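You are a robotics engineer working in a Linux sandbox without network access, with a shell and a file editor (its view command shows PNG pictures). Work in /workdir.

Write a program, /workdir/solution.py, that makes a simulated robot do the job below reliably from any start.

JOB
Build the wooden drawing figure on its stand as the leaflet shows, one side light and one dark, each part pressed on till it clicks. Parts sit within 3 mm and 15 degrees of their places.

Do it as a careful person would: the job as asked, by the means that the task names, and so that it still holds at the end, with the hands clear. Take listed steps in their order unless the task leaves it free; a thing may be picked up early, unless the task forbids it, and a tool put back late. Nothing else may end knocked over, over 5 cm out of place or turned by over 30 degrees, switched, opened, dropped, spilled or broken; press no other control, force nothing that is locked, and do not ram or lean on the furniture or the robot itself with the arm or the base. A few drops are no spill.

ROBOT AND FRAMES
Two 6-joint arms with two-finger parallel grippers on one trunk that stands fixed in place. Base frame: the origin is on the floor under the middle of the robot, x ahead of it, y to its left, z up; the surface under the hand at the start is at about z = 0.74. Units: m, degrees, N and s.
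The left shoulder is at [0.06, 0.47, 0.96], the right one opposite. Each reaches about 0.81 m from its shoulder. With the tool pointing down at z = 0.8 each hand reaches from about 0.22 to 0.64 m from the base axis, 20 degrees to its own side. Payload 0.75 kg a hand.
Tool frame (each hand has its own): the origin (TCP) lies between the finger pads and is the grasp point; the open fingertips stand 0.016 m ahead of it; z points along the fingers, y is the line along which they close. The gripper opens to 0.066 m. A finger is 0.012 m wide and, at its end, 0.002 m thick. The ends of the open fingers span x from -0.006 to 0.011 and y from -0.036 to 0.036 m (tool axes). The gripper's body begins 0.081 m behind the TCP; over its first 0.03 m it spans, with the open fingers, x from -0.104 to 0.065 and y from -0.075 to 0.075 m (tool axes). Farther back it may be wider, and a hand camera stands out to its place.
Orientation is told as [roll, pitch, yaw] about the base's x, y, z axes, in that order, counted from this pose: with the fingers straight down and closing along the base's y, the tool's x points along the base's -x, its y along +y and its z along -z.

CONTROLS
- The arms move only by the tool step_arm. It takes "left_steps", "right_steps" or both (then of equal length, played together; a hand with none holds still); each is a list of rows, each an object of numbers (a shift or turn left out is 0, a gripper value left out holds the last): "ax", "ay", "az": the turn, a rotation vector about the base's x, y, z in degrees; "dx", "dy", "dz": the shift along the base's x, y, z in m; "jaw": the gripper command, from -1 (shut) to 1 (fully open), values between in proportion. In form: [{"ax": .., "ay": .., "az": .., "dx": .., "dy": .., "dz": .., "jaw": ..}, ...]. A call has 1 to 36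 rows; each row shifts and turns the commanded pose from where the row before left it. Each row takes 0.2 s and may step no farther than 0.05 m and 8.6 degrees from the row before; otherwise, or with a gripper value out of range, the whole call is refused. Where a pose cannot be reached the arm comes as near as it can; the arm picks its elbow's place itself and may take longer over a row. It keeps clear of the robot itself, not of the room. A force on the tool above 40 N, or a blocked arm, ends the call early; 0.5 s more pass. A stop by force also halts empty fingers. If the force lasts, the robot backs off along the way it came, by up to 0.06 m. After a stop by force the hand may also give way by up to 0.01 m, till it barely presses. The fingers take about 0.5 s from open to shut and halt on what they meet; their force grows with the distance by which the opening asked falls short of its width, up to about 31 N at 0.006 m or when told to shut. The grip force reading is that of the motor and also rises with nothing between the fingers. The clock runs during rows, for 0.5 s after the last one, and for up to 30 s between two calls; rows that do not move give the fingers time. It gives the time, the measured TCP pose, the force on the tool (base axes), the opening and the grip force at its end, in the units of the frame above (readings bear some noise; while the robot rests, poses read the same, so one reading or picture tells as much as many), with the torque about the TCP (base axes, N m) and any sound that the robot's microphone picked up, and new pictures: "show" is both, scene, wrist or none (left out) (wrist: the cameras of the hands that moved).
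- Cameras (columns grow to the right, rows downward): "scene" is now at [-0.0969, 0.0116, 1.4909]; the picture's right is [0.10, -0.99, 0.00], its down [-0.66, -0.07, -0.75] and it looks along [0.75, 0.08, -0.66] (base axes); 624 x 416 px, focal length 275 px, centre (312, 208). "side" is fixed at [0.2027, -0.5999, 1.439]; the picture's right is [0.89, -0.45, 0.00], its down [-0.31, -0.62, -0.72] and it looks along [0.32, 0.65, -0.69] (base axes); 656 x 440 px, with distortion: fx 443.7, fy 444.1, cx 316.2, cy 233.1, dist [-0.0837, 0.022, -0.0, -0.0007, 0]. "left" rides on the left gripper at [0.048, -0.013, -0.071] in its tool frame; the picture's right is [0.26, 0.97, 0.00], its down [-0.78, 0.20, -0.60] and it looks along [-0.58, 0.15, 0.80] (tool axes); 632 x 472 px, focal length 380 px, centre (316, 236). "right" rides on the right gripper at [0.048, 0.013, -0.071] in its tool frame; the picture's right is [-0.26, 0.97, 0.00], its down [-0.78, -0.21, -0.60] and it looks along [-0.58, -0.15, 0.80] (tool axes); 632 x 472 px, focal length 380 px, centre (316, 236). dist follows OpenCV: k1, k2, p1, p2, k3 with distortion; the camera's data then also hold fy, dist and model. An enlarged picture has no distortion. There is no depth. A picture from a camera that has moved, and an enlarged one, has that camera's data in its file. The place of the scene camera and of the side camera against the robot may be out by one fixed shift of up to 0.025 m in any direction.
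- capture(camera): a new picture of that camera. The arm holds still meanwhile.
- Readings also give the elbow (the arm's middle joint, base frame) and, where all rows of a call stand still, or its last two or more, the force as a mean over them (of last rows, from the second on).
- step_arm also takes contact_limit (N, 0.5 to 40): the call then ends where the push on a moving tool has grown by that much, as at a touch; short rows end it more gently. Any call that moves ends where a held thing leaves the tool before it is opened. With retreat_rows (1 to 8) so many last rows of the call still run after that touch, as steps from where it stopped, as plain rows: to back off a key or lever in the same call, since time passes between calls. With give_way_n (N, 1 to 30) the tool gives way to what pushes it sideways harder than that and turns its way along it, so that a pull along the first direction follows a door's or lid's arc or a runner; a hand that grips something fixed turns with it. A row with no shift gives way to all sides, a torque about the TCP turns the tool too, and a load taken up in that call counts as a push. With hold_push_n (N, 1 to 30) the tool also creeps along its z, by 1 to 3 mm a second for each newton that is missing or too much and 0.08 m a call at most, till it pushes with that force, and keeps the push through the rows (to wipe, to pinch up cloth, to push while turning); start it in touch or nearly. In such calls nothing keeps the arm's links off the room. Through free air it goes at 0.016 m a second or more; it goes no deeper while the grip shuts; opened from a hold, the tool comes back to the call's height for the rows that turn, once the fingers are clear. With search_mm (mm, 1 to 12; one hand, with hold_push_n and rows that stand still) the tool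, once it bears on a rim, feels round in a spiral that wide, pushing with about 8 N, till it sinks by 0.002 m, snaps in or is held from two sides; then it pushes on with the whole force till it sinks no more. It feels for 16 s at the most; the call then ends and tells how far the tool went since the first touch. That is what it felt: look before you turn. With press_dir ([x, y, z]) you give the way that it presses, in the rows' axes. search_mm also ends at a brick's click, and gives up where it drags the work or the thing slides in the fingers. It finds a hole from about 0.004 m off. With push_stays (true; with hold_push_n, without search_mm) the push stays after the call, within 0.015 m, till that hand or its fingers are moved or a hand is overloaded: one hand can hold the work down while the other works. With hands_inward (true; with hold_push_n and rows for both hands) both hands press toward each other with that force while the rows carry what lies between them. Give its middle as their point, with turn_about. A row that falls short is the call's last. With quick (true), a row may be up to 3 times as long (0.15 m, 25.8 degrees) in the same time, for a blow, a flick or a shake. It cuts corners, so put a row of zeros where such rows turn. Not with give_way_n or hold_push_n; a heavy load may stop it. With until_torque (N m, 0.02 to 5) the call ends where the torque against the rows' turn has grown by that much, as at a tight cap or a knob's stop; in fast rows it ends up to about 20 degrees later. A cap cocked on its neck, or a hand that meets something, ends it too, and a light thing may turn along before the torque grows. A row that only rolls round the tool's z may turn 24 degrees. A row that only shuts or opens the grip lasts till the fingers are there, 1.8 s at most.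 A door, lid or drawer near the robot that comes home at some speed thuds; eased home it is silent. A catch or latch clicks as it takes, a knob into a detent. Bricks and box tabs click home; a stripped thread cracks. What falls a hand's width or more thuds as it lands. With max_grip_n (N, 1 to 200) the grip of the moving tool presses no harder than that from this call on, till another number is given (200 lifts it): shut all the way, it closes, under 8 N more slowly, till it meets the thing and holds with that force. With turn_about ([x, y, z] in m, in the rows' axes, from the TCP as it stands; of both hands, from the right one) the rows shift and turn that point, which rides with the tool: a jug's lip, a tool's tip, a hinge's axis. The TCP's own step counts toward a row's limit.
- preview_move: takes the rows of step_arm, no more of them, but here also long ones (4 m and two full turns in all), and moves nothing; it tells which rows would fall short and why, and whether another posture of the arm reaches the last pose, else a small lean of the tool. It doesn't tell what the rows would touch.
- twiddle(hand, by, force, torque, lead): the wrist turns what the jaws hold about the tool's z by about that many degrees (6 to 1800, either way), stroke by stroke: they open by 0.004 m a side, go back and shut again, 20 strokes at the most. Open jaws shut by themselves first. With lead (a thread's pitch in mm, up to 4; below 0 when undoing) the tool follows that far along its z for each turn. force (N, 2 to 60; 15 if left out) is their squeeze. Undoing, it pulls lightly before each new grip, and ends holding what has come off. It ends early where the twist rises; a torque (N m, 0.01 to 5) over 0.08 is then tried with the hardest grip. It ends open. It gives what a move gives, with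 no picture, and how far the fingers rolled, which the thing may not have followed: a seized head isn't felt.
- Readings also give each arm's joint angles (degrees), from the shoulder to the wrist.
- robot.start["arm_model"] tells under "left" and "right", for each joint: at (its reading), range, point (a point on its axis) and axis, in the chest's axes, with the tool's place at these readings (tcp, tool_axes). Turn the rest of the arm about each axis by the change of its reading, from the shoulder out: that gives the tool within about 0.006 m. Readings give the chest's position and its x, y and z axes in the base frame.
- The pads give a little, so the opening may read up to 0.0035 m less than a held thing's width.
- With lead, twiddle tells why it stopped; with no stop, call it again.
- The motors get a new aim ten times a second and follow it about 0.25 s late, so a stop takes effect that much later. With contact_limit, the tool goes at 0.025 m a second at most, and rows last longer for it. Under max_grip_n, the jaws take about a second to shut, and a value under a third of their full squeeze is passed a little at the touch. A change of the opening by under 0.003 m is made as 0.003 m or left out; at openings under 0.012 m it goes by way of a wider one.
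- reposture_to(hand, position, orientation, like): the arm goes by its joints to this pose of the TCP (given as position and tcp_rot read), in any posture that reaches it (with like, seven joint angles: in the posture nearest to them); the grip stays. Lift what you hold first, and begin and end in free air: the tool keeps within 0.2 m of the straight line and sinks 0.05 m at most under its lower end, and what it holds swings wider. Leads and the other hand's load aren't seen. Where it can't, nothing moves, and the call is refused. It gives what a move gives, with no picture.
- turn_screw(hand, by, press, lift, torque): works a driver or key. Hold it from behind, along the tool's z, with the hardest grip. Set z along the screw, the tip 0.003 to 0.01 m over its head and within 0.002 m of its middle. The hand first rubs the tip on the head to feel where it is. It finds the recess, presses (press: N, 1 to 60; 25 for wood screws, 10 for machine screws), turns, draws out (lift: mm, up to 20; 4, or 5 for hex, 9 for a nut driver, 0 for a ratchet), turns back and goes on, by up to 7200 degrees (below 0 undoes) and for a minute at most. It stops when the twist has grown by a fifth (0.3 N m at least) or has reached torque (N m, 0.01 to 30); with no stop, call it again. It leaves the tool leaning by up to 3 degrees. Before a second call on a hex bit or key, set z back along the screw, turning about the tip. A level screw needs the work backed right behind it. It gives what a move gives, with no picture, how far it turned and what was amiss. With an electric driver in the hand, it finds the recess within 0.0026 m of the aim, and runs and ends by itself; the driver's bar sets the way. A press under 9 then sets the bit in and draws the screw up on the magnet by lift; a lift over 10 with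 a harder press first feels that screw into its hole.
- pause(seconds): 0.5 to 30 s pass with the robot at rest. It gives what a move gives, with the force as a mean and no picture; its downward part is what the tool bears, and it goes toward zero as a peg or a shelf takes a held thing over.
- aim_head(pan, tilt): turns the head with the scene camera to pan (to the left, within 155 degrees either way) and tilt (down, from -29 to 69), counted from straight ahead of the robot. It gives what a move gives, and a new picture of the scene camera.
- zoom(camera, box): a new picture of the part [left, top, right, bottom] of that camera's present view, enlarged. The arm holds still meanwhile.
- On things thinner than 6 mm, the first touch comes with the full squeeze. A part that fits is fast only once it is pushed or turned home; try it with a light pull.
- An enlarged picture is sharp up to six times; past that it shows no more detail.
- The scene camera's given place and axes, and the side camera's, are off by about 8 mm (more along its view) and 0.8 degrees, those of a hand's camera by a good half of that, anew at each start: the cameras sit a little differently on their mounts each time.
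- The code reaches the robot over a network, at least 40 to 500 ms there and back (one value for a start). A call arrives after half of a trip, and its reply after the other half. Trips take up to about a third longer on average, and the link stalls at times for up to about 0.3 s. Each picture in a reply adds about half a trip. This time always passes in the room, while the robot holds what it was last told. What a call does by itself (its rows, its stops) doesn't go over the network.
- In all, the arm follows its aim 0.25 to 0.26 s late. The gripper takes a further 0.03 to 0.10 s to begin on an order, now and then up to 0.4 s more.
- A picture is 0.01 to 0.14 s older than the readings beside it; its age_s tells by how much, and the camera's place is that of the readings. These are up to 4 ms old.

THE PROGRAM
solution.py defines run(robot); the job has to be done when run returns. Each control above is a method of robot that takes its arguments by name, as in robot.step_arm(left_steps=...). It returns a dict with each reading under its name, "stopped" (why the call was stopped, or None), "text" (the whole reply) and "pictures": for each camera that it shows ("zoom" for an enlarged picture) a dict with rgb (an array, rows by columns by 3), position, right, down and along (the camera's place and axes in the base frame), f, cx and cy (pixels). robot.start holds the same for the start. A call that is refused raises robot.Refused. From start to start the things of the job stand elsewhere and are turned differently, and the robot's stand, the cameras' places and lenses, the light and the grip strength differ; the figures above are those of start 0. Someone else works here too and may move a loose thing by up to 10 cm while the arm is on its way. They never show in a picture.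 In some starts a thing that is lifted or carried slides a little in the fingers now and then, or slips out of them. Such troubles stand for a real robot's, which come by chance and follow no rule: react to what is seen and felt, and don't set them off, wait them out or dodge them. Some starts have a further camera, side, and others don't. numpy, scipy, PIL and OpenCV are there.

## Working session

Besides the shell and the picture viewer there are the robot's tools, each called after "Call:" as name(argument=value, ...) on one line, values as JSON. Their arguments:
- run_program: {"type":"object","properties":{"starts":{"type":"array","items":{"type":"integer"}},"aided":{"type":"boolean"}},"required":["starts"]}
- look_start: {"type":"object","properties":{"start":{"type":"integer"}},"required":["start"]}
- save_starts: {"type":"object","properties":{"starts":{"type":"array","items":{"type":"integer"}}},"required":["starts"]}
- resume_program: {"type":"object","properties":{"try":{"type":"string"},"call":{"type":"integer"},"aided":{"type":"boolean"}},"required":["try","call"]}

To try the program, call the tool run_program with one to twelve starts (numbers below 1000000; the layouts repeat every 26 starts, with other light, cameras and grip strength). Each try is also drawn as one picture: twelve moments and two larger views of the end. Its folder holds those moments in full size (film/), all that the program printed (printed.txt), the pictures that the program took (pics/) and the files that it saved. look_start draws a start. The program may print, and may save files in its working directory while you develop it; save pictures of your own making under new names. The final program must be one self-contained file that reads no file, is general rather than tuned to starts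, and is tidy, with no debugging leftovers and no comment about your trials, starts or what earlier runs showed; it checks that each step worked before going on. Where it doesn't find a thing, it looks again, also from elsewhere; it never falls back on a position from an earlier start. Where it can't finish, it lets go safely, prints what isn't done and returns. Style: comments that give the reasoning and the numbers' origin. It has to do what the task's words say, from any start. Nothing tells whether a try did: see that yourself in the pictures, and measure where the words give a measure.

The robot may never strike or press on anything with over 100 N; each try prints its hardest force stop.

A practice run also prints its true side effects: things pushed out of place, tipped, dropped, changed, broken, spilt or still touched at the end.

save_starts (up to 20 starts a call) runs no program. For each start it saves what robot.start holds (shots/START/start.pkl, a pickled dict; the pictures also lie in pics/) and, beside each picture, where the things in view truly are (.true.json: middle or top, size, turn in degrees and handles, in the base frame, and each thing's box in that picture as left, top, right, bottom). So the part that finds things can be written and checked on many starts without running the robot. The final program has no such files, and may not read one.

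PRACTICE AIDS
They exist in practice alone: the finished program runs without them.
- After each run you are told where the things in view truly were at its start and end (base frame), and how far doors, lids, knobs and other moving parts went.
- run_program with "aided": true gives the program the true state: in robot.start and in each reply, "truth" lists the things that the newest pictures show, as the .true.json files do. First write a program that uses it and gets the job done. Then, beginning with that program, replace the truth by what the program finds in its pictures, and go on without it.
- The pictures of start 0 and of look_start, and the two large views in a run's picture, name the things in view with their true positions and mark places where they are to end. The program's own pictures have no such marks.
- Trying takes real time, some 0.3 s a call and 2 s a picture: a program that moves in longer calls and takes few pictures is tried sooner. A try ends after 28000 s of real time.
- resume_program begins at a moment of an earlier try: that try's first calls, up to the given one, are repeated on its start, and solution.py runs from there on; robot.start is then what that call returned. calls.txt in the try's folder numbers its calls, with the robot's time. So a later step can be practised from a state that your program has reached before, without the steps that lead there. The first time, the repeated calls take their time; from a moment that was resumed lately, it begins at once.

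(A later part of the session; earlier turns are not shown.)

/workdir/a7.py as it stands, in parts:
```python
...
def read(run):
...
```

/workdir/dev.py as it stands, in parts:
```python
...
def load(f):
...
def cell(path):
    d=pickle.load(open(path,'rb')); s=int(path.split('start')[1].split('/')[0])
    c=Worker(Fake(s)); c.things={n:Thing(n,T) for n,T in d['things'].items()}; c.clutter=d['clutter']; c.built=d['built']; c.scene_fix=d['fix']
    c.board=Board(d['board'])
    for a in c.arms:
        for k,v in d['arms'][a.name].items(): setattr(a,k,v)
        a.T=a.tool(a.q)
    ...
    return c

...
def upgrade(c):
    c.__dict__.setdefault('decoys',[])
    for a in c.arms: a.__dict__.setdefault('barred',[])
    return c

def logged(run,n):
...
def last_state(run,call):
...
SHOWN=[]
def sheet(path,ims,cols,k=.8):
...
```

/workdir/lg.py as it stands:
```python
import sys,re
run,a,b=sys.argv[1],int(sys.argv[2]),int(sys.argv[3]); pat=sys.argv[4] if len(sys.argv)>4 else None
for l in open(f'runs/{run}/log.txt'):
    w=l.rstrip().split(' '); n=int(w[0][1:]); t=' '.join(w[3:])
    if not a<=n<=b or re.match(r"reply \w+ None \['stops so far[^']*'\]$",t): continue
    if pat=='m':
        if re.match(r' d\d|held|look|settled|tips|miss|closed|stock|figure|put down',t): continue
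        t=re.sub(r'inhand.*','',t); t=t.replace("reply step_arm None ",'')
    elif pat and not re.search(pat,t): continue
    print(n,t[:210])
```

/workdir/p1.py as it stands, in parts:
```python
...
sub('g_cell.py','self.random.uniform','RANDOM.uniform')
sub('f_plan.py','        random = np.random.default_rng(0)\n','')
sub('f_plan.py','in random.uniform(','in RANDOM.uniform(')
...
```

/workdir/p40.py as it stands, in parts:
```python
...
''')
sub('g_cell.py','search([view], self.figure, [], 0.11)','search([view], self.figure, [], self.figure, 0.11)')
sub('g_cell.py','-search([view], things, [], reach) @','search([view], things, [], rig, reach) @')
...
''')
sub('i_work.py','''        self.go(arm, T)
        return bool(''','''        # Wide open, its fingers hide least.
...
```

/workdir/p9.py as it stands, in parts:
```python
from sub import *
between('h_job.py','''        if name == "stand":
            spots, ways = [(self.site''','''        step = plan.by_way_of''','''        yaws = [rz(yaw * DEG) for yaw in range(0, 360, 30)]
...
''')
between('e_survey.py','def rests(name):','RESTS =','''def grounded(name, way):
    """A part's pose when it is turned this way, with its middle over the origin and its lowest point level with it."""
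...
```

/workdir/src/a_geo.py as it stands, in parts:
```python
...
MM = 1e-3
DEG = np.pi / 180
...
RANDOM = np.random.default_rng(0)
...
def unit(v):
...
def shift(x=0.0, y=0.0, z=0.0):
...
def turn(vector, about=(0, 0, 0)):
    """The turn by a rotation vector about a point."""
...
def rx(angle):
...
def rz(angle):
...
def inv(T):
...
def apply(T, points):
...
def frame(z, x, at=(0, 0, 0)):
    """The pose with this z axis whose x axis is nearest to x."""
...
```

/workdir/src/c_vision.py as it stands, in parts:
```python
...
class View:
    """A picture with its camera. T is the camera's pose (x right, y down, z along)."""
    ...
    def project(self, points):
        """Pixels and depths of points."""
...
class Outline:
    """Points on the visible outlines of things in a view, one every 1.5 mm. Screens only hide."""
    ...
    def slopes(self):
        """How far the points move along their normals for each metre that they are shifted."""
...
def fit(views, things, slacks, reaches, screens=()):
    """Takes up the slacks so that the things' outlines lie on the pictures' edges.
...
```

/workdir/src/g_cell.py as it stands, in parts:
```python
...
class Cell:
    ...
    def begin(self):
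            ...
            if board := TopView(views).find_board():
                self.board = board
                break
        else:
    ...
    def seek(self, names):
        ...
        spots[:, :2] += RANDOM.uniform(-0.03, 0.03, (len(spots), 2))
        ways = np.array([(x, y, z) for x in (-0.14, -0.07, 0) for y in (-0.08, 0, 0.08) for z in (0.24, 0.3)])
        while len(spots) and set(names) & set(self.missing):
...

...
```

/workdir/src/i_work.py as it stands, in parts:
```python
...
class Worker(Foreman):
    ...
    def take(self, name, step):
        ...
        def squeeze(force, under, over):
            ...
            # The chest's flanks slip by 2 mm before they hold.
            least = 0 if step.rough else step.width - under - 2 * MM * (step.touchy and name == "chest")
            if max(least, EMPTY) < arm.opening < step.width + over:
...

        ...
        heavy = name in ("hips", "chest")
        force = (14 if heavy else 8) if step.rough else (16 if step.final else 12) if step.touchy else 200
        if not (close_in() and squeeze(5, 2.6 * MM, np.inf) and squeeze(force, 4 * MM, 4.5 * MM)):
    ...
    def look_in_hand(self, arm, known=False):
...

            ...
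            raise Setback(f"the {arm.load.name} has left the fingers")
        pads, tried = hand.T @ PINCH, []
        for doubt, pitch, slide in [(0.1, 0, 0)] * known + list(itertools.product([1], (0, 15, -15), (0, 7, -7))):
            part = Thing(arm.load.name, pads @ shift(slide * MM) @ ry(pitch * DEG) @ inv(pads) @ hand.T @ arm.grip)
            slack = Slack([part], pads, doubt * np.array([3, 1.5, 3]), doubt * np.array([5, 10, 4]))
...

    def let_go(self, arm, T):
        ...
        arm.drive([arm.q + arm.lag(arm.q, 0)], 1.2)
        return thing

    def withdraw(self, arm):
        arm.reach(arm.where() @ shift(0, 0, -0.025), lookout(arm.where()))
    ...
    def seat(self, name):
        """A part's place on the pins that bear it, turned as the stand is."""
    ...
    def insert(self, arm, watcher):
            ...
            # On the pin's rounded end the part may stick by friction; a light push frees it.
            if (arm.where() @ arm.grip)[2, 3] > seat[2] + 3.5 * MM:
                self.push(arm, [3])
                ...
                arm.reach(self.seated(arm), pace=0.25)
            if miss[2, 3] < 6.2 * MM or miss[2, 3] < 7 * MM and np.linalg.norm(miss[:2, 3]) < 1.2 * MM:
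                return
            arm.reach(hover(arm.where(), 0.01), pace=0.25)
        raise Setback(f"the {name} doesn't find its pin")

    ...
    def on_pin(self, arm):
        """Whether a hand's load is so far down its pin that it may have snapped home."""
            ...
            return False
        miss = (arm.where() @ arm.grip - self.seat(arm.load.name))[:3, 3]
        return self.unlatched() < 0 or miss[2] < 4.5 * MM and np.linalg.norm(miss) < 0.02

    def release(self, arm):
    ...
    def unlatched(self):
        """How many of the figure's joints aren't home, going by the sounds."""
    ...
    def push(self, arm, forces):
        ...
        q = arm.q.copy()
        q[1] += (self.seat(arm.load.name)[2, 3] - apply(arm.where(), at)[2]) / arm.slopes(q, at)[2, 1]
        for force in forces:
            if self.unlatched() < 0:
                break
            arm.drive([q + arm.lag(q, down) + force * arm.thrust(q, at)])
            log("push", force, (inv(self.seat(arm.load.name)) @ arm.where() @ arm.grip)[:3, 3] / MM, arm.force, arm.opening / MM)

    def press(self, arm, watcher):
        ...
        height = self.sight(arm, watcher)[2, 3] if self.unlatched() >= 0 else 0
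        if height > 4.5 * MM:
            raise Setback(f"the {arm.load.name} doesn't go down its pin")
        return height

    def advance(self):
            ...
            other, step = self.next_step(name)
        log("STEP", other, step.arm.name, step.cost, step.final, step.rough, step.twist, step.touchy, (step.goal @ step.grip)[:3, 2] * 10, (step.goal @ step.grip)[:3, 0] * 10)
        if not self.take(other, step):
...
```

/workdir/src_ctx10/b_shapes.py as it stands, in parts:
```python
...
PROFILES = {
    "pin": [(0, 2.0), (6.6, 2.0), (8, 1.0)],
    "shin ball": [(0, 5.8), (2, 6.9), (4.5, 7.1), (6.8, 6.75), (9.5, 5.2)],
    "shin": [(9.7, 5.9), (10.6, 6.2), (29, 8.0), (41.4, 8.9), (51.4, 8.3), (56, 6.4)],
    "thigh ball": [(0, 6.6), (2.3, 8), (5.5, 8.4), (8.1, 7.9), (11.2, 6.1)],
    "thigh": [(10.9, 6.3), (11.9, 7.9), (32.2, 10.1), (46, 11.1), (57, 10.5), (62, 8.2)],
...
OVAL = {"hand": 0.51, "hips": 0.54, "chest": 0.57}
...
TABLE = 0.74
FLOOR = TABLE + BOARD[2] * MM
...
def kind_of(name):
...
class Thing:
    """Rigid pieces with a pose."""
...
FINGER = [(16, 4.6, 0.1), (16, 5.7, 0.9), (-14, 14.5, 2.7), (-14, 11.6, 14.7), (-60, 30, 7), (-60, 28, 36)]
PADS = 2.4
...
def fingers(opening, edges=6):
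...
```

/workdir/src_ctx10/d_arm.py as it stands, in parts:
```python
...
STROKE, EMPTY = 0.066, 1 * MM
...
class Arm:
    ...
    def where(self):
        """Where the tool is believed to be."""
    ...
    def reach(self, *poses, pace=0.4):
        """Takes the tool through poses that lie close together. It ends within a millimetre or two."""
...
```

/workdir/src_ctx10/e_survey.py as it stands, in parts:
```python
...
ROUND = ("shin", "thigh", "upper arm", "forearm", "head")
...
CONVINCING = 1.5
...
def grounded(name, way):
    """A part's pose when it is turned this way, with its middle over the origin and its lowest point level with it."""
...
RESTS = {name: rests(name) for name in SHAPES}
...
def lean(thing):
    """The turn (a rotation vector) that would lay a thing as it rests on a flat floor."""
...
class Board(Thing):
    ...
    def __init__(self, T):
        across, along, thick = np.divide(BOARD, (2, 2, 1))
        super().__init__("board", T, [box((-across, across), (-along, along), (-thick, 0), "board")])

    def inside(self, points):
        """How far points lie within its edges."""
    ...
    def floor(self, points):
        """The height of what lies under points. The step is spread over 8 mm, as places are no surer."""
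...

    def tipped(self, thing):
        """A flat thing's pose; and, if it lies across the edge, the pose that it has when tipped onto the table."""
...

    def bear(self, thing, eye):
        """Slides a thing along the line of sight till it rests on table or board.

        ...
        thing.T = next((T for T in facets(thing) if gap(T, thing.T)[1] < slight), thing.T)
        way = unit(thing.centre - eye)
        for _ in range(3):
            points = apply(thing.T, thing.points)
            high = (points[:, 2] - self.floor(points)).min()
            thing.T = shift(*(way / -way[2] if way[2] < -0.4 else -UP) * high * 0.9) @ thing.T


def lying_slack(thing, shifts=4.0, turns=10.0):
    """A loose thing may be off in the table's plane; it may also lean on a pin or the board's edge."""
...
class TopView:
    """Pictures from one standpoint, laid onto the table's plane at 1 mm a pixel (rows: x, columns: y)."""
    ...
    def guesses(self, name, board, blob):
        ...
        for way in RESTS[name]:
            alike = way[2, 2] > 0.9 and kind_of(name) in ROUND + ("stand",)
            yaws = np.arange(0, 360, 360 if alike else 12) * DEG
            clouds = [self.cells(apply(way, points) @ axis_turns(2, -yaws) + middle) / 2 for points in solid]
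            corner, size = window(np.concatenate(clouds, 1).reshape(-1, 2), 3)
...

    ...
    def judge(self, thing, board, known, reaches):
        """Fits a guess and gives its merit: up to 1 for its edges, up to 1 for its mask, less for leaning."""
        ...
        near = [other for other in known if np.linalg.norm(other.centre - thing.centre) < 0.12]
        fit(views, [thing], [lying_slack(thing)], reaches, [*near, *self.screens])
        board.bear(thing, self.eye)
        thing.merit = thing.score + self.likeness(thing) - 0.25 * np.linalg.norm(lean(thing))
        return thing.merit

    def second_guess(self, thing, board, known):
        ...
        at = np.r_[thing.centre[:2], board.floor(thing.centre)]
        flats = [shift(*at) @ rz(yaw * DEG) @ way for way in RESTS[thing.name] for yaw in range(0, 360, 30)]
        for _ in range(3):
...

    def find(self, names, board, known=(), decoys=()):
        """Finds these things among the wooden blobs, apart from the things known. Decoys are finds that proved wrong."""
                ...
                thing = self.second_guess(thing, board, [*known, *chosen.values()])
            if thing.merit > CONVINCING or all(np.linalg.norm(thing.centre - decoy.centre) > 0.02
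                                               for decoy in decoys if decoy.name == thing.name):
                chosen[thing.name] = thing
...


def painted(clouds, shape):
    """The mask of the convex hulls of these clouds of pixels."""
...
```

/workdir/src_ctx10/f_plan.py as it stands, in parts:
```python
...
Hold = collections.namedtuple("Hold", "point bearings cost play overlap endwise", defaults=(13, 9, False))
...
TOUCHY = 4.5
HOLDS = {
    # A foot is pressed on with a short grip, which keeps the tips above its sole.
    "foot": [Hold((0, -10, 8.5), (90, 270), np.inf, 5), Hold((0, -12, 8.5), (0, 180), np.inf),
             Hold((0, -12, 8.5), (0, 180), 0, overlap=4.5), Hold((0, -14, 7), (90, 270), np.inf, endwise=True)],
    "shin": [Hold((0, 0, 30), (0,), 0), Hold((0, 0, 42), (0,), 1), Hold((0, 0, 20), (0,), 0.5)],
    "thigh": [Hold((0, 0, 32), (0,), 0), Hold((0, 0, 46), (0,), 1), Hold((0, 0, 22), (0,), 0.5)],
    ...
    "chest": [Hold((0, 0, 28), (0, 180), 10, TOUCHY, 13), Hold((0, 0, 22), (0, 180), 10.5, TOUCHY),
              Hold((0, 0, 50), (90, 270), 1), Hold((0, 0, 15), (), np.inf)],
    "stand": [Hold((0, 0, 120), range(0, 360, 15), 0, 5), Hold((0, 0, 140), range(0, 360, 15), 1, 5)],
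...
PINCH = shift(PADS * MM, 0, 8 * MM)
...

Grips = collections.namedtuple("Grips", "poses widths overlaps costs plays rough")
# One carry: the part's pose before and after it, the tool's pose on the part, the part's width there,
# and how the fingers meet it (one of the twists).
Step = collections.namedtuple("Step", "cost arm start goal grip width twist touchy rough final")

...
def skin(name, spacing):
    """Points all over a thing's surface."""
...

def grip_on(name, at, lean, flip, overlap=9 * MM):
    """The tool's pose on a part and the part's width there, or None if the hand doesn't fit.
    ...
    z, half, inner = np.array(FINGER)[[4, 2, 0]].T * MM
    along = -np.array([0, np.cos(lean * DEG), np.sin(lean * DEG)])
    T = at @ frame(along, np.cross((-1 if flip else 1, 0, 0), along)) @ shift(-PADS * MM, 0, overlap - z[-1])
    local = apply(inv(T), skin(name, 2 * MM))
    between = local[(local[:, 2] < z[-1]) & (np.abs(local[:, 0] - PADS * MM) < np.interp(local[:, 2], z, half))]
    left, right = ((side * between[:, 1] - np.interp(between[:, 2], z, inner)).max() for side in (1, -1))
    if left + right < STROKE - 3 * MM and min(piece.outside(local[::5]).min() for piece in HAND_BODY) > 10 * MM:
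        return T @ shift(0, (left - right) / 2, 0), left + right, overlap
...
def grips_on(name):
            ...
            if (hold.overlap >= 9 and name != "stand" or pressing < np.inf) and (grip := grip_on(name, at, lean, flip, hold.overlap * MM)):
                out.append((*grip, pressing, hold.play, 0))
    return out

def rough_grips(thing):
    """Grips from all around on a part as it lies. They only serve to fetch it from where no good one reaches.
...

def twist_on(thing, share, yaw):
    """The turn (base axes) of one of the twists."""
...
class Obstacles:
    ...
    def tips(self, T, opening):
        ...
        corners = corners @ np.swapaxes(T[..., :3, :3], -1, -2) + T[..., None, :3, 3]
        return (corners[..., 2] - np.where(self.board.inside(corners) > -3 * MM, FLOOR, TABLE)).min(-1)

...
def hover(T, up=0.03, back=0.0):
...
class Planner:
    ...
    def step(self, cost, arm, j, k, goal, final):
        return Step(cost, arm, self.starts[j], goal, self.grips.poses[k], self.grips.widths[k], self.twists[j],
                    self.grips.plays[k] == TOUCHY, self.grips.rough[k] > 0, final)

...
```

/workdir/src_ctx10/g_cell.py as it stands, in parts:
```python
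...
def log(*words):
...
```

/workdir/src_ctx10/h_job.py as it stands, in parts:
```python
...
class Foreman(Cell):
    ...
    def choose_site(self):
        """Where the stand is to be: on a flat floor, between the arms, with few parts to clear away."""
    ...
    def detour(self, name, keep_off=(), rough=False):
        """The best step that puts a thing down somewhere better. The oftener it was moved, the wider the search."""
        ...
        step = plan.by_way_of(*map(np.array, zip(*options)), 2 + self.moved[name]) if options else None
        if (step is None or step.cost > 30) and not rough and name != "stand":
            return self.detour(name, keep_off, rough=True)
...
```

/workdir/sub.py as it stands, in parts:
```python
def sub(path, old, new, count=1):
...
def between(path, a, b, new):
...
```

View /workdir/v/a.png

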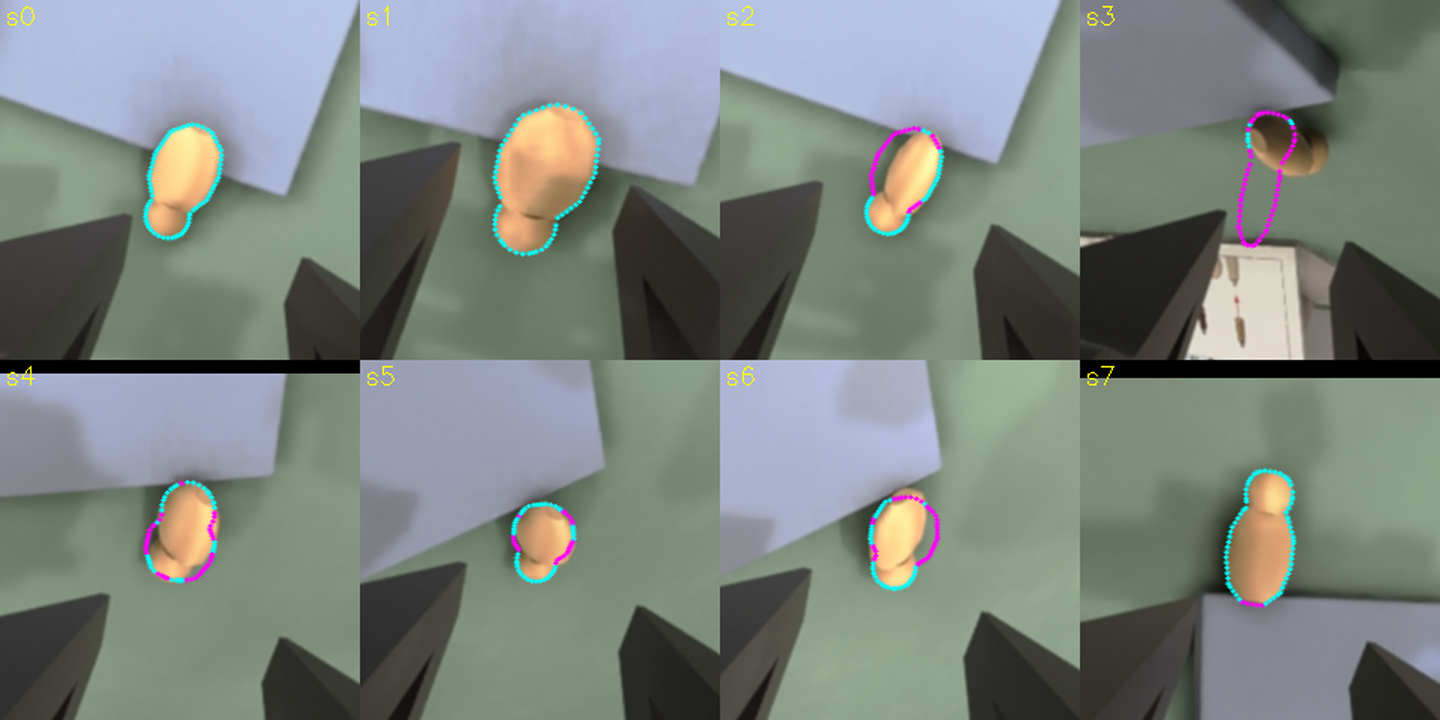

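```bash
cd /workdir && export OMP_NUM_THREADS=1 && cat > p41.py <<'E'
from sub import *
# --- finding
sub('e_survey.py','[*near, *self.screens])','[*near, board, *self.screens])')
sub('e_survey.py','- 0.25 * np.linalg.norm(lean(thing))','- min(0.25 * np.linalg.norm(lean(thing)), 0.12)')
between('e_survey.py','''        flats = [shift(*at) @ rz(yaw * DEG) @ way for way in RESTS''','''        return thing

    def find(''','''        # Propped against something, an oval may stand on its edge.
        ways = RESTS[thing.name] + [grounded(thing.name, way @ rz(np.pi / 2)) for way in RESTS[thing.name][:-1] if kind_of(thing.name) in OVAL]
        poses = [T for way in ways for yaw in range(0, 360, 30) for T in board.tipped(Thing(thing.name, shift(*at) @ rz(yaw * DEG) @ way))]
        for _ in range(3):
            guesses = [Thing(thing.name, T) for T in poses]
            guesses.sort(key=lambda guess: -self.judge(guess, board, known, (4, 2.5, 2)))
            thing = max([thing, *guesses[:4]], key=lambda guess: self.judge(guess, board, known, (2, 1.5, 1)))
            if thing.merit > CONVINCING:
                break
            poses = [shift(x * MM, y * MM) @ turn(np.multiply(turns, DEG), thing.centre) @ thing.T @ rz(roll * DEG)
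                     for x, y, roll, *turns in RANDOM.normal(0, (4, 3, 25, 12, 12, 15), (24, 6))]
''')
sub('g_cell.py','''        ways = np.array([(x, y, z) for x in (-0.14''','''        last = {decoy.name: decoy.centre for decoy in self.decoys if decoy.name in names}
        spots, self.hints = np.vstack([*last.values(), spots]), np.vstack([self.hints, *list(last.values()) * 50])
        ways = np.array([(x, y, z) for x in (-0.14''')
# --- pressing
sub('i_work.py','''        miss = (arm.where() @ arm.grip - self.seat(arm.load.name))[:3, 3]
        return self.unlatched() < 0 or miss[2] < 4.5 * MM and np.linalg.norm(miss) < 0.02
''','''        miss = self.off_seat(arm)
        return self.unlatched() < 0 or -3 * MM < miss[2] < 4.5 * MM and np.linalg.norm(miss[:2]) < 6 * MM

    def off_seat(self, arm):
        return (arm.where() @ arm.grip - self.seat(arm.load.name))[:3, 3]
''')
sub('i_work.py','''        q[1] += (self.seat(arm.load.name)[2, 3] - apply(arm.where(), at)[2]) / arm.slopes(q, at)[2, 1]
        for force in forces:
            if self.unlatched() < 0:
                break
''','''        q[1] -= self.off_seat(arm)[2] / arm.slopes(q, at)[2, 1]
        for force in forces:
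            # Beside its pin or still on top of it, a part would only be pushed out of the fingers.
            if self.unlatched() < 0 or not -3 * MM < self.off_seat(arm)[2] < (5.5 * MM if force > 6 else np.inf):
                break
''')
sub('i_work.py','''        if height > 4.5 * MM:
            raise''','''        if not self.on_pin(arm):
            raise''')
sub('i_work.py','''            if (arm.where() @ arm.grip)[2, 3] > seat[2] + 3.5 * MM:''','''            if self.off_seat(arm)[2] > 3.5 * MM:''')
sub('i_work.py','''            if miss[2, 3] < 6.2 * MM or miss[2, 3] < 7 * MM and np.linalg.norm(miss[:2, 3]) < 1.2 * MM:
                return
            arm.reach(hover(arm.where(), 0.01), pace=0.25)
''','''            if -3 * MM < miss[2, 3] < 7 * MM and np.linalg.norm(miss[:2, 3]) < (3 if miss[2, 3] < 6.2 * MM else 1) * MM:
                return
            arm.reach(hover(arm.where(), 0.016 - miss[2, 3]), pace=0.25)
''')
sub('i_work.py','''list(itertools.product([1], (0, 15, -15), (0, 7, -7))):''','''[*itertools.product([1], (0, 15, -15), (0, 7, -7)), *swung]:''')
sub('i_work.py','''        pads, tried = hand.T @ PINCH, []
''','''        pads, tried = hand.T @ PINCH, []
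        swung = [] if known else itertools.product([1], (32, -32, 50, -50), [0])
''')
# --- rough grips
sub('f_plan.py','''              Hold((0, 0, 50), (90, 270), 1), Hold((0, 0, 15), (), np.inf)],''','''              Hold((0, 0, 50), (90, 270), 1), *(Hold(ball, (), np.inf, overlap=6) for ball in ((0, 0, 7), (-39, 0, 52), (39, 0, 52)))],''')
between('f_plan.py','def rough_grips(thing):','def twist_on','''def slant(name, T, width):
    """The steepest slope (an angle) down which a squeeze could drive a part: out of the fingers, or round."""
    points = apply(inv(T @ PINCH), skin(name, 1.2 * MM))
    points = points[np.hypot(points[:, 0], points[:, 2]) < 0.03]
    moves = [(np.eye(4), 1), (shift(0, 0, 3 * MM), 3 * MM), (shift(3 * MM), 3 * MM), (shift(-3 * MM), 3 * MM)]
    moves += [(way(turned * DEG), 10 * DEG * width * 0.7) for way in (rx, rz) for turned in (10, -10)]
    widths = [sum(flanks(apply(PINCH @ move, points))) for move, _ in moves]
    return np.arctan(max((widths[0] - other) / (2 * way) for other, (_, way) in zip(widths, moves)))


def rough_grips(thing):
    """Grips from all around on a part as it lies. They only serve to fetch it from where no good one reaches.

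    They cost the more, the more on the slant the pads meet the part and the farther from its middle.
    """
    out = []
    for point, overlap in {(hold.point, hold.overlap) for hold in HOLDS[kind_of(thing.name)] if not hold.endwise}:
        at = apply(thing.T, np.multiply(point, MM))
        for yaw, way in itertools.product(range(0, 360, 10), ((28, False), (40, False), (46, True))):
            if grip := grip_on(thing.name, inv(thing.T) @ shift(*at) @ rz(yaw * DEG) @ rx(np.pi / 2), *way, overlap * MM):
                slope = slant(thing.name, *grip[:2])
                cost = 4 + (slope / (8 * DEG)) ** 2 + (np.linalg.norm(at - thing.centre) / 0.02) ** 2
                out += [(*grip, np.inf, 0, cost, slope < 10 * DEG)] * int(cost < 30)
    return out


''')
between('f_plan.py','def grip_on(','    along = -np.array','''def flanks(points):
    """How far to either side (+y, -y) the fingers have to be open for points in the tool's frame."""
    z, half, inner = np.array(FINGER)[[4, 2, 0]].T * MM
    x, y, along = points[(points[:, 2] < z[-1]) & (np.abs(points[:, 0] - PADS * MM) < np.interp(points[:, 2], z, half))].T
    return [(side * y - np.interp(along, z, inner)).max(initial=-STROKE) for side in (1, -1)]


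def grip_on(name, at, lean, flip, overlap):
    """The tool's pose on a part, the part's width there and the overlap, or None if the hand doesn't fit.

    In the frame at, the fingers close along x and come from +y, leaning toward +z. Flip turns the hand over.
    """
''')
sub('f_plan.py','overlap - z[-1])','overlap - FINGER[0][0] * MM)')
between('f_plan.py','    between = local[(local','    if left + right <','    left, right = flanks(local)\n')
sub('f_plan.py','out.append((*grip, pressing, hold.play, 0))','out.append((*grip, pressing, hold.play, 0, hold.play != TOUCHY))')
sub('f_plan.py','"poses widths overlaps costs plays rough")','"poses widths overlaps costs plays rough firm")')
sub('f_plan.py','twist touchy rough final")','twist firm rough final")')
sub('f_plan.py','self.grips.plays[k] == TOUCHY, self.grips.rough','self.grips.firm[k], self.grips.rough')
sub('i_work.py','(step.touchy and name == "chest")','(not step.firm and name == "chest")')
sub('i_work.py','force = (14 if heavy else 8) if step.rough else (16 if step.final else 12) if step.touchy else 200','force = 200 if step.firm else (14 if heavy else 8) if step.rough else 16 if step.final else 12')
sub('i_work.py','step.twist, step.touchy,','step.twist, step.firm,')
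sub('h_job.py','(step is None or step.cost > 30)','(step is None or step.cost > 22)')
E
python3 p41.py && cat > t25.py <<'E'
exec(open('dev.py').read())
for run,call,names in (('036_start37',9,['chest','hips','light foot']),('036_start37',30,['chest']),('036_start3',9,['light upper arm','hips'])):
    c=last_state(run,call); c.chosen_site=c.choose_site()
    for n in names:
        t=time.time(); g=rough_grips(c.things[n]); t1=time.time()-t
        s=c.detour(n); th=c.things[n]
        print(run,n,th.centre/MM,len(g),sum(x[-1] for x in g),'%.1f %.1fs'%(t1,time.time()-t))
        if s:
            print('   ',s.arm.name,'%.1f'%s.cost,'w %.1f'%(s.width/MM),s.firm,s.rough,'at',(s.grip@PINCH)[:3,3]/MM,'dir',(s.start@s.grip)[:3,2],'slant %.0f'%(slant(n,s.grip,s.width)/DEG))
E
python3 t25.py
```

```text
036_start37 chest [610.08 -44.47 763.65] 136 41 2.3 7.1s
    right 31.5 w 24.2 True True at [-40.68   1.41  53.9 ] dir [ 0.23  0.41 -0.88] slant 9
036_start37 hips [637.64 130.41 757.96] 216 56 1.9 6.6s
    left 16.1 w 59.0 True True at [ 2.19 -2.5  12.78] dir [ 0.3  -0.36 -0.88] slant 5
036_start37 light foot [628.68  50.04 756.16] 290 21 1.4 6.0s
    left 40.1 w 14.9 True False at [ -0.26 -13.03   7.55] dir [ 0.68 -0.17 -0.71] slant 3
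036_start37 chest [635.79 -37.77 759.56] 139 40 1.7 5.9s
    right 36.4 w 24.5 True True at [-40.72   1.51  54.52] dir [ 0.36  0.62 -0.69] slant 3
036_start3 light upper arm [655.46 -43.97 748.46] 210 46 1.0 4.2s
    right 51.6 w 14.9 True False at [-0.   -0.69 26.72] dir [ 0.66  0.3  -0.69] slant 0
036_start3 hips [630.71 128.74 761.24] 216 18 1.5 6.4s
    left 23.1 w 56.2 False True at [ 2.16  0.29 12.83] dir [ 0.3  -0.36 -0.88] slant 12
```

```bash
cd /workdir && export OMP_NUM_THREADS=1 && cat > p42.py <<'E'
from sub import *
sub('f_plan.py','''                out += [(*grip, np.inf, 0, cost, slope < 10 * DEG)] * int(cost < 30)
''','''                firm = slope < 10 * DEG and (kind not in OVAL or grip[1] < 1.6 * MM * np.max(PROFILES[kind], 0)[1])
                out += [(*grip, np.inf, 0, cost, firm)] * int(cost < 30)
''')
sub('f_plan.py','''    out = []
    for point, overlap in {(hold.point, hold.overlap) for hold in HOLDS[kind_of(thing.name)] if not hold.endwise}:''','''    out, kind = [], kind_of(thing.name)
    for point, overlap in {(hold.point, hold.overlap) for hold in HOLDS[kind] if not hold.endwise}:''')
sub('e_survey.py','''(-thick, 0), "board")])
''','''(-thick, 0), "board")])
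        self.things = {}
''')
sub('e_survey.py','''    def tipped(self, thing):''','''    def raised(self, points):
        """How much the stand's base adds to the floor under points."""
        if "stand" not in self.things:
            return 0
        height, radius = np.multiply(PROFILES["stand"][-1], MM)
        return height * (np.linalg.norm((points - self.things["stand"].T[:3, 3])[..., :2], axis=-1) < radius)

    def tipped(self, thing):''')
sub('e_survey.py','''            high = (points[:, 2] - self.floor(points)).min()
''','''            high = (points[:, 2] - self.floor(points)).min() - base
''')
sub('e_survey.py','''        way = unit(thing.centre - eye)
''','''        way, base = unit(thing.centre - eye), self.raised(thing.centre) * (thing.name != "stand")
''')
sub('e_survey.py','till it rests on table or board.','till it rests on table, board or stand.')
sub('f_plan.py','''np.where(self.board.inside(corners) > -3 * MM, FLOOR, TABLE)).min(-1)''','''self.board.raised(corners) - np.where(self.board.inside(corners) > -3 * MM, FLOOR, TABLE)).min(-1)''')
sub('g_cell.py','''                self.board = board
''','''                self.board, board.things = board, self.things
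''')
sub('e_survey.py','''    def find(self, names''','''    def find_on_base(self, name, board, known, decoys):
        """The likeliest pose of a part that has fallen onto the stand's base, or None. Wood on wood leaves only edges to go by."""
        spots = np.array([(x, y, 18) for x in range(-45, 46, 9) for y in range(-45, 46, 9) if np.hypot(x, y) < 50]) * MM
        guesses = [Thing(name, board.things["stand"].T @ shift(*spot) @ rz(yaw * DEG) @ way)
                   for spot in spots for way in RESTS[name] for yaw in range(0, 360, 360 if upright_round(name, way) else 24)]
        for reaches, count in (((4, 2.5), 60), ((3, 2, 1.5, 1), 1)):
            for guess in guesses:
                fit(self.views, [guess], [lying_slack(guess)], reaches, [*known, *self.screens])
                board.bear(guess, self.eye)
            guesses = sorted((guess for guess in guesses if not is_decoy(guess, decoys)),
                             key=lambda guess: -(guess.score - 0.3) * np.sqrt(guess.seen))[:count]
        log("on base", *[x for guess in guesses for x in (self.views[0], [guess], known, guess.centre / MM, guess.seen)])
        return next((guess for guess in guesses if guess.score > 0.5), None)

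    def find(self, names''')
sub('e_survey.py','''            alike = way[2, 2] > 0.9 and kind_of(name) in ROUND + ("stand",)
            yaws = np.arange(0, 360, 360 if alike else 12) * DEG
''','''            yaws = np.arange(0, 360, 360 if upright_round(name, way) else 12) * DEG
''')
sub('e_survey.py','''            if thing.merit > CONVINCING or all(np.linalg.norm(thing.centre - decoy.centre) > 0.02
                                               for decoy in decoys if decoy.name == thing.name):''','''            if thing.merit > CONVINCING or not is_decoy(thing, decoys):''')
sub('e_survey.py','''def painted(clouds''','''def upright_round(name, way):
    return way[2, 2] > 0.9 and kind_of(name) in ROUND + ("stand",)


def is_decoy(thing, decoys):
    return any(decoy.name == thing.name and np.linalg.norm(thing.centre - decoy.centre) < 0.02 for decoy in decoys)


def painted(clouds''')
sub('dev.py','','') if 0 else 0
E
python3 p42.py && sed -i "s/    c.__dict__.setdefault('decoys',\[\])/    c.__dict__.setdefault('decoys',[]); c.board.things=c.things/; s/    c.board=Board(d\['board'\])/    c.board=Board(d['board']); c.board.things=c.things/" dev.py && python3 lg.py 036_start3 262 375 'look|SETB' | cut -c1-140 | head -40
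```

```text
285 SETBACK the light foot has left the fingers
297 SETBACK no hand can take the light foot
307 look left d093 lith:0.86 lish:0.69 liha:0.85 liupar:0.81 hi:0.89 st:0.84 bo:0.91 [6.6 2.4 0.7] [-2.5 1.2 0.3]
310 look right d094 ch:0.82 dash:0.88 st:0.89 bo:0.88 [-2.3 5.3 -1.3] [-1.1 -3.0 2.6]
312 look right d095 daupar:0.92 lish:0.86 dafa:0.86 lifa:0.79 dath:0.90 dash:0.87 bo:0.89 [-1.3 2.7 8.9] [-3.4 1.8 2.8]
315 look left d096 lish:0.71 hi:0.81 bo:0.89 [3.4 4.7 -2.1] [-2.7 1.1 0.6]
318 look right d097 daha:0.92 ch:0.81 bo:0.86 [-0.1 5.6 -1.7] [-0.2 -2.7 3.3]
320 look right d098 dash:0.80 bo:0.93 [7.1 2.6 -1.2] [2.6 -0.8 3.2]
322 look right d099 daha:0.94 dafo:0.84 dafa:0.85 dash:0.90 bo:0.94 [3.9 2.7 1.7] [3.2 -0.1 3.8]
325 look left d100 st:0.74 bo:0.42 [-1.2 0.3 -5.6] [-0.2 -2.3 0.8]
327 look left d101 he:0.93 lith:0.74 lish:0.82 liha:0.47 liupar:0.87 hi:0.86 lifa:0.67 bo:0.92 [4.1 -0.2 -3.3] [-0.9 -2.1 0.9]
329 look left d102 lith:0.91 liha:0.90 bo:0.90 [5.8 0.4 -5.4] [-1.7 -2.2 0.9]
329 SETBACK the light foot is not to be seen
338 SETBACK no hand can take the light foot
348 look left d103 lith:0.89 lish:0.67 liha:0.86 liupar:0.78 hi:0.89 st:0.86 bo:0.91 [6.6 1.1 0.6] [-2.7 1.6 0.2]
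351 look right d104 dafo:0.89 st:0.87 bo:0.89 [-1.1 4.0 -2.1] [-2.1 -2.8 2.5]
354 look left d105 dafa:0.83 lifa:0.74 dath:0.92 dash:0.82 st:0.79 bo:0.82 [6.2 0.1 -0.5] [-1.8 -1.4 0.6]
356 look left d106 lith:0.65 liha:0.85 bo:0.88 [3.8 6.2 -3.3] [-2.9 -0.6 0.9]
359 look right d107 ch:0.80 dafa:0.83 bo:0.88 [3.0 5.0 -0.9] [-0.2 -2.6 3.3]
361 look right d108 ch:0.92 bo:0.78 [7.7 0.4 2.7] [-2.5 -0.3 3.5]
363 look right d109 daha:0.93 dafa:0.85 dash:0.82 bo:0.87 [4.7 1.7 5.4] [-1.9 2.2 3.6]
365 look right d110 daupar:0.90 lish:0.88 liupar:0.77 dafa:0.89 st:0.67 bo:0.82 [4.1 3.1 10.1] [-1.3 2.3 3.3]
368 look left d111 he:0.93 lith:0.85 liha:0.45 lifa:0.78 bo:0.87 [5.5 1.1 -5.9] [-1.8 -1.5 0.7]
370 look left d112 lith:0.90 liha:0.89 bo:0.90 [8.5 -0.4 -6.9] [-2.5 -2.4 0.9]
370 SETBACK the light foot is not to be seen
```

```bash
cd /workdir && export OMP_NUM_THREADS=1 && cat > t26.py <<'E'
exec(open('dev.py').read())
log=show
run='036_start3'
for n,name in ((93,'light foot'),(94,'light foot'),(104,'light foot'),(105,'light foot'),(94,'light hand'),(104,'dark hand')):
    c=last_state(run,338); v,th,sc=logged(run,n)
    st=Thing('stand',dict(th)['stand']); c.things['stand']=st
    t=time.time(); g=TopView([v],[]).find_on_base(name,c.board,[st],[]); print(n,name,g is not None,'%.0fs'%(time.time()-t))
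    p=v.project(st.T[:3,3])[0].astype(int)
    SHOWN[-1]=cv2.copyMakeBorder(SHOWN[-1],130,130,130,130,0)[max(p[1],0):max(p[1],0)+260,max(p[0],0):max(p[0],0)+260]
sheet('v/a.png',SHOWN,3,1.6)
E
python3 t26.py
```

```text
on base lifo:0.52 [447.5 -16.2 776.0] 57
93 light foot True 68s
on base lifo:0.50 [461.1 -36.7 777.6] 100
94 light foot False 77s
on base lifo:0.43 [408.2 -55.2 776.1] 109
104 light foot False 61s
on base lifo:0.69 [413.7 -27.9 775.0] 104
105 light foot True 62s
on base liha:0.50 [459.2 -31.9 785.0] 66
94 light hand False 44s
on base daha:0.51 [421.7 -34.8 774.7] 71
104 dark hand True 43s
```

View /workdir/v/a.png

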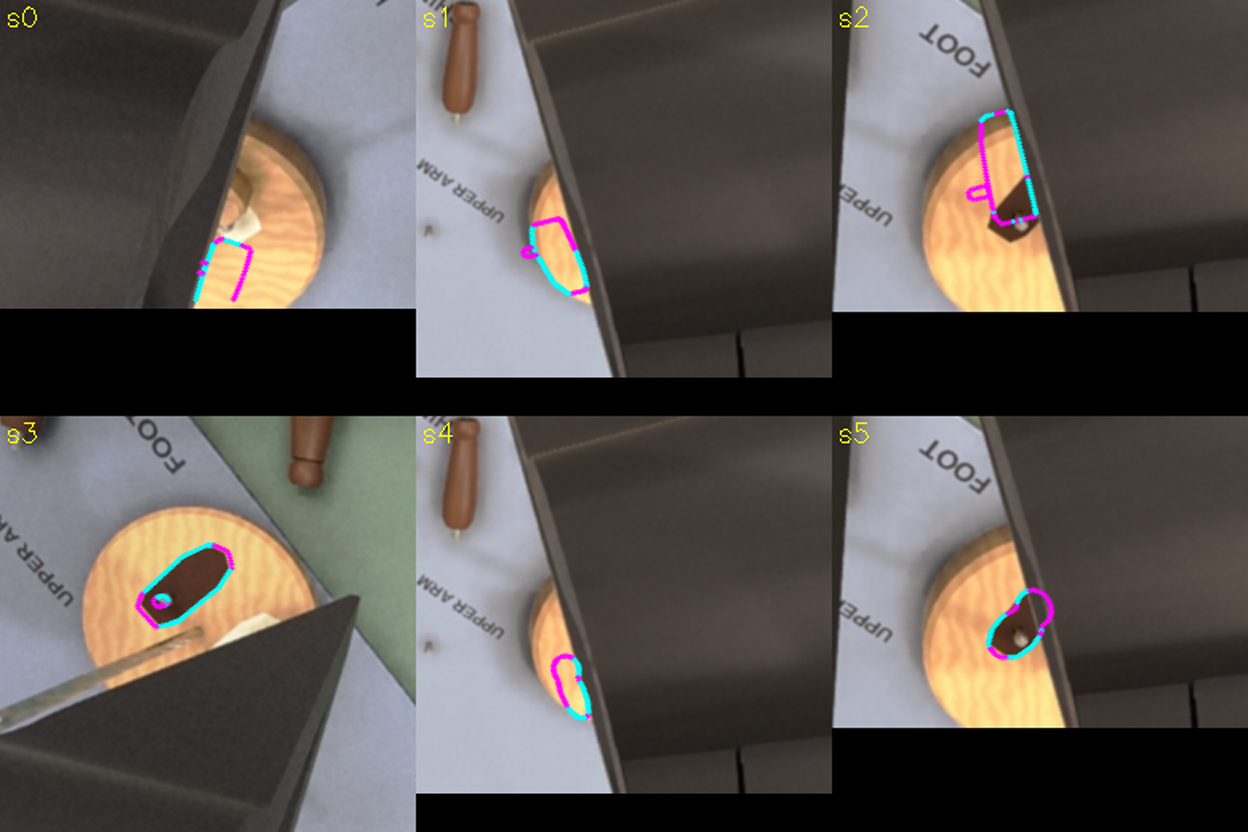

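```bash
cd /workdir && export OMP_NUM_THREADS=1 && cat > p43.py <<'E'
from sub import *
between('e_survey.py','    def find_on_base(','    def find(self, names','')
sub('e_survey.py','''def upright_round(name, way):''','''def find_on_base(view, name, board, known, decoys):
    """The likeliest pose of a part that has fallen onto the stand's base, or None.

    Wood on wood leaves only edges to go by; those of the things known don't count.
    """
    explained = KDTree(Outline(view, known).pixels)

    def news(guess, reaches):
        fit([view], [guess], [lying_slack(guess)], reaches, known)
        board.bear(guess, view.T[:3, 3])
        line = Outline(view, [guess], known)
        if len(line.places) < 20 or is_decoy(guess, decoys):
            return -np.inf
        miss, sure = line.find(1 * MM)
        fresh = explained.query(line.pixels)[0] > 1.5 * MM * line.scale
        return (np.minimum(2 * sure, 1) * (np.abs(miss) < 0.7 * MM) - 0.4) @ fresh / np.sqrt(len(fresh))

    spots = np.array([(x, y, 18) for x in range(-45, 46, 9) for y in range(-45, 46, 9) if np.hypot(x, y) < 50]) * MM
    guesses = [Thing(name, board.things["stand"].T @ shift(*spot) @ rz(yaw * DEG) @ way)
               for spot in spots for way in RESTS[name] for yaw in range(0, 360, 360 if upright_round(name, way) else 24)]
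    guesses.sort(key=lambda guess: -news(guess, (4, 2.5)))
    best = max(guesses[:60], key=lambda guess: news(guess, (3, 2, 1.5, 1)))
    log("on base", view, [best], known, best.centre / MM, news(best, (1,)))
    return best if news(best, (1,)) > 1.5 else None


def upright_round(name, way):''')
E
python3 p43.py; python3 lg.py 036_start3 250 298 'look|figure|check' | cut -c1-100; ls runs/036_start3/pics | awk -F_ '$1>=286 && $1<=300' | grep png | tr '\n' ' '
```

```text
286_zoom.png 287_zoom.png 290_left.png 291_zoom.png 292_zoom.png 295_left.png 296_zoom.png 297_zoom.png 
```

```bash
cd /workdir && python3 lg.py 036_start3 248 298 | cut -c1-130 | grep -v "push\|settled" | head -40; cd runs/036_start3; ls pics | awk -F_ '$1>=298 && $1<=345' | grep png | tr '\n' ' '
```

```text
248  d074 st:0.51 lifo:0.50
248  d075 st:0.51 lifo:0.50
248  d076 st:0.51 lifo:0.50
248 sight [5.0 -23.1 24.6] [1.1 -2.3 -2.2] inhand [0.0 0.1 0.0] [-0.2 -0.1 -0.3] off [11.3 -7.7 -25.3] [3.4 -2.8 0.8] site [426.5 
252 held d077 lifo:0.75 [0.0 -0.0 0.0] [0.2 0.1 0.1] 16.80 1
254  d078 st:0.55 lifo:0.53
254  d079 st:0.55 lifo:0.53
254  d080 st:0.55 lifo:0.53
254 sight [2.8 0.2 15.1] [-0.6 0.4 -2.1] inhand [-0.1 0.0 0.2] [0.7 -0.0 -0.3] off [10.9 -8.4 -25.4] [3.5 -2.8 2.5] site [426.6 -9
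257 held d081 lifo:0.77 [0.0 0.0 -0.0] [-0.0 0.1 -0.0] 16.80 1
259  d082 st:0.56 lifo:0.51
259  d083 st:0.56 lifo:0.51
259  d084 st:0.56 lifo:0.51
259 sight [1.3 0.4 13.3] [-0.1 1.7 -1.2] inhand [0.1 -0.0 -0.2] [0.1 0.2 -0.1] off [10.7 -9.0 -24.5] [2.1 -3.4 2.7] site [426.6 -9
260 dip [-0.9 -0.5 3.9] [-0.9 1.8 3.7]
261 down [1.4 0.2 -0.4] [-3.8 8.3 3.1]
262 held d085 lifo:0.68 [-0.1 0.1 -0.1] [-0.2 -0.2 -0.0] 16.80 1
264  d086 st:0.57 lifo:0.54
264  d087 st:0.57 lifo:0.54
264  d088 st:0.57 lifo:0.54
264 sight [1.0 0.3 0.1] [-0.2 1.7 0.2] inhand [-0.0 0.0 0.0] [-1.3 -0.2 0.3] off [10.8 -8.5 -24.5] [3.2 -3.3 0.7] site [426.6 -9.1
271 eased [-6.8 -7.8 -28.1] [0.6 -0.6 2.0]
272 held d089 lifo:0.68 [0.2 0.0 0.1] [-0.0 -0.4 0.0] 16.80 1
274  d090 st:0.66 lifo:0.69
274  d091 st:0.66 lifo:0.69
274  d092 st:0.66 lifo:0.69
274 sight [-6.6 -12.1 -27.1] [-4.0 3.5 -1.2] inhand [0.1 -0.0 -0.0] [-0.1 -0.0 0.1] off [7.6 -8.8 -22.8] [4.3 -1.8 1.9] site [427.
285 SETBACK the light foot has left the fingers
297 stock doubtful [] stand:1.69 light foot:1.09 MISSING []
297 SETBACK no hand can take the light foot
305_left.png 306_zoom.png 307_zoom.png 316_left.png 327_zoom.png 328_zoom.png 329_zoom.png 330_zoom.png 331_zoom.png 332_zoom.png 335_zoom.png 336_zoom.png 337_zoom.png 338_zoom.png 339_zoom.png 340_zoom.png 343_left.png 
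```

```bash
cd /workdir && export OMP_NUM_THREADS=1 && cat > t26.py <<'E'
exec(open('dev.py').read())
log=show
run='036_start3'
c=last_state(run,338); st=c.things['stand']
vs=[View(load(f'runs/{run}/pics/{k}_zoom.png')) for k in (327,328,329,330,331,332,335,336,337,338,339,340)]
for v in vs: v.T=c.scene_fix@v.T
v=min(vs,key=lambda v:np.abs((v.project(st.T[:3,3])[0]-v.size/2)/v.size).max())
for name in ('light foot','light hand','dark foot','light forearm'):
    t=time.time(); g=find_on_base(v,name,c.board,[st],[]); print(name,g is not None,'%.0fs'%(time.time()-t))
    p=v.project(st.T[:3,3])[0].astype(int)
    SHOWN[-1]=cv2.copyMakeBorder(SHOWN[-1],130,130,130,130,0)[max(p[1],0):max(p[1],0)+260,max(p[0],0):max(p[0],0)+260]
sheet('v/a.png',SHOWN,4,1.4)
E
python3 t26.py
```

```text
on base lifo:0.46 [401.4 19.6 775.0] 0.57
light foot False 120s
on base liha:0.48 [406.5 19.2 773.3] 0.57
light hand False 54s
on base dafo:0.46 [401.4 19.6 775.0] 0.37
dark foot False 81s
on base lifo:0.37 [400.7 9.4 785.0] -0.20
light forearm False 33s
```

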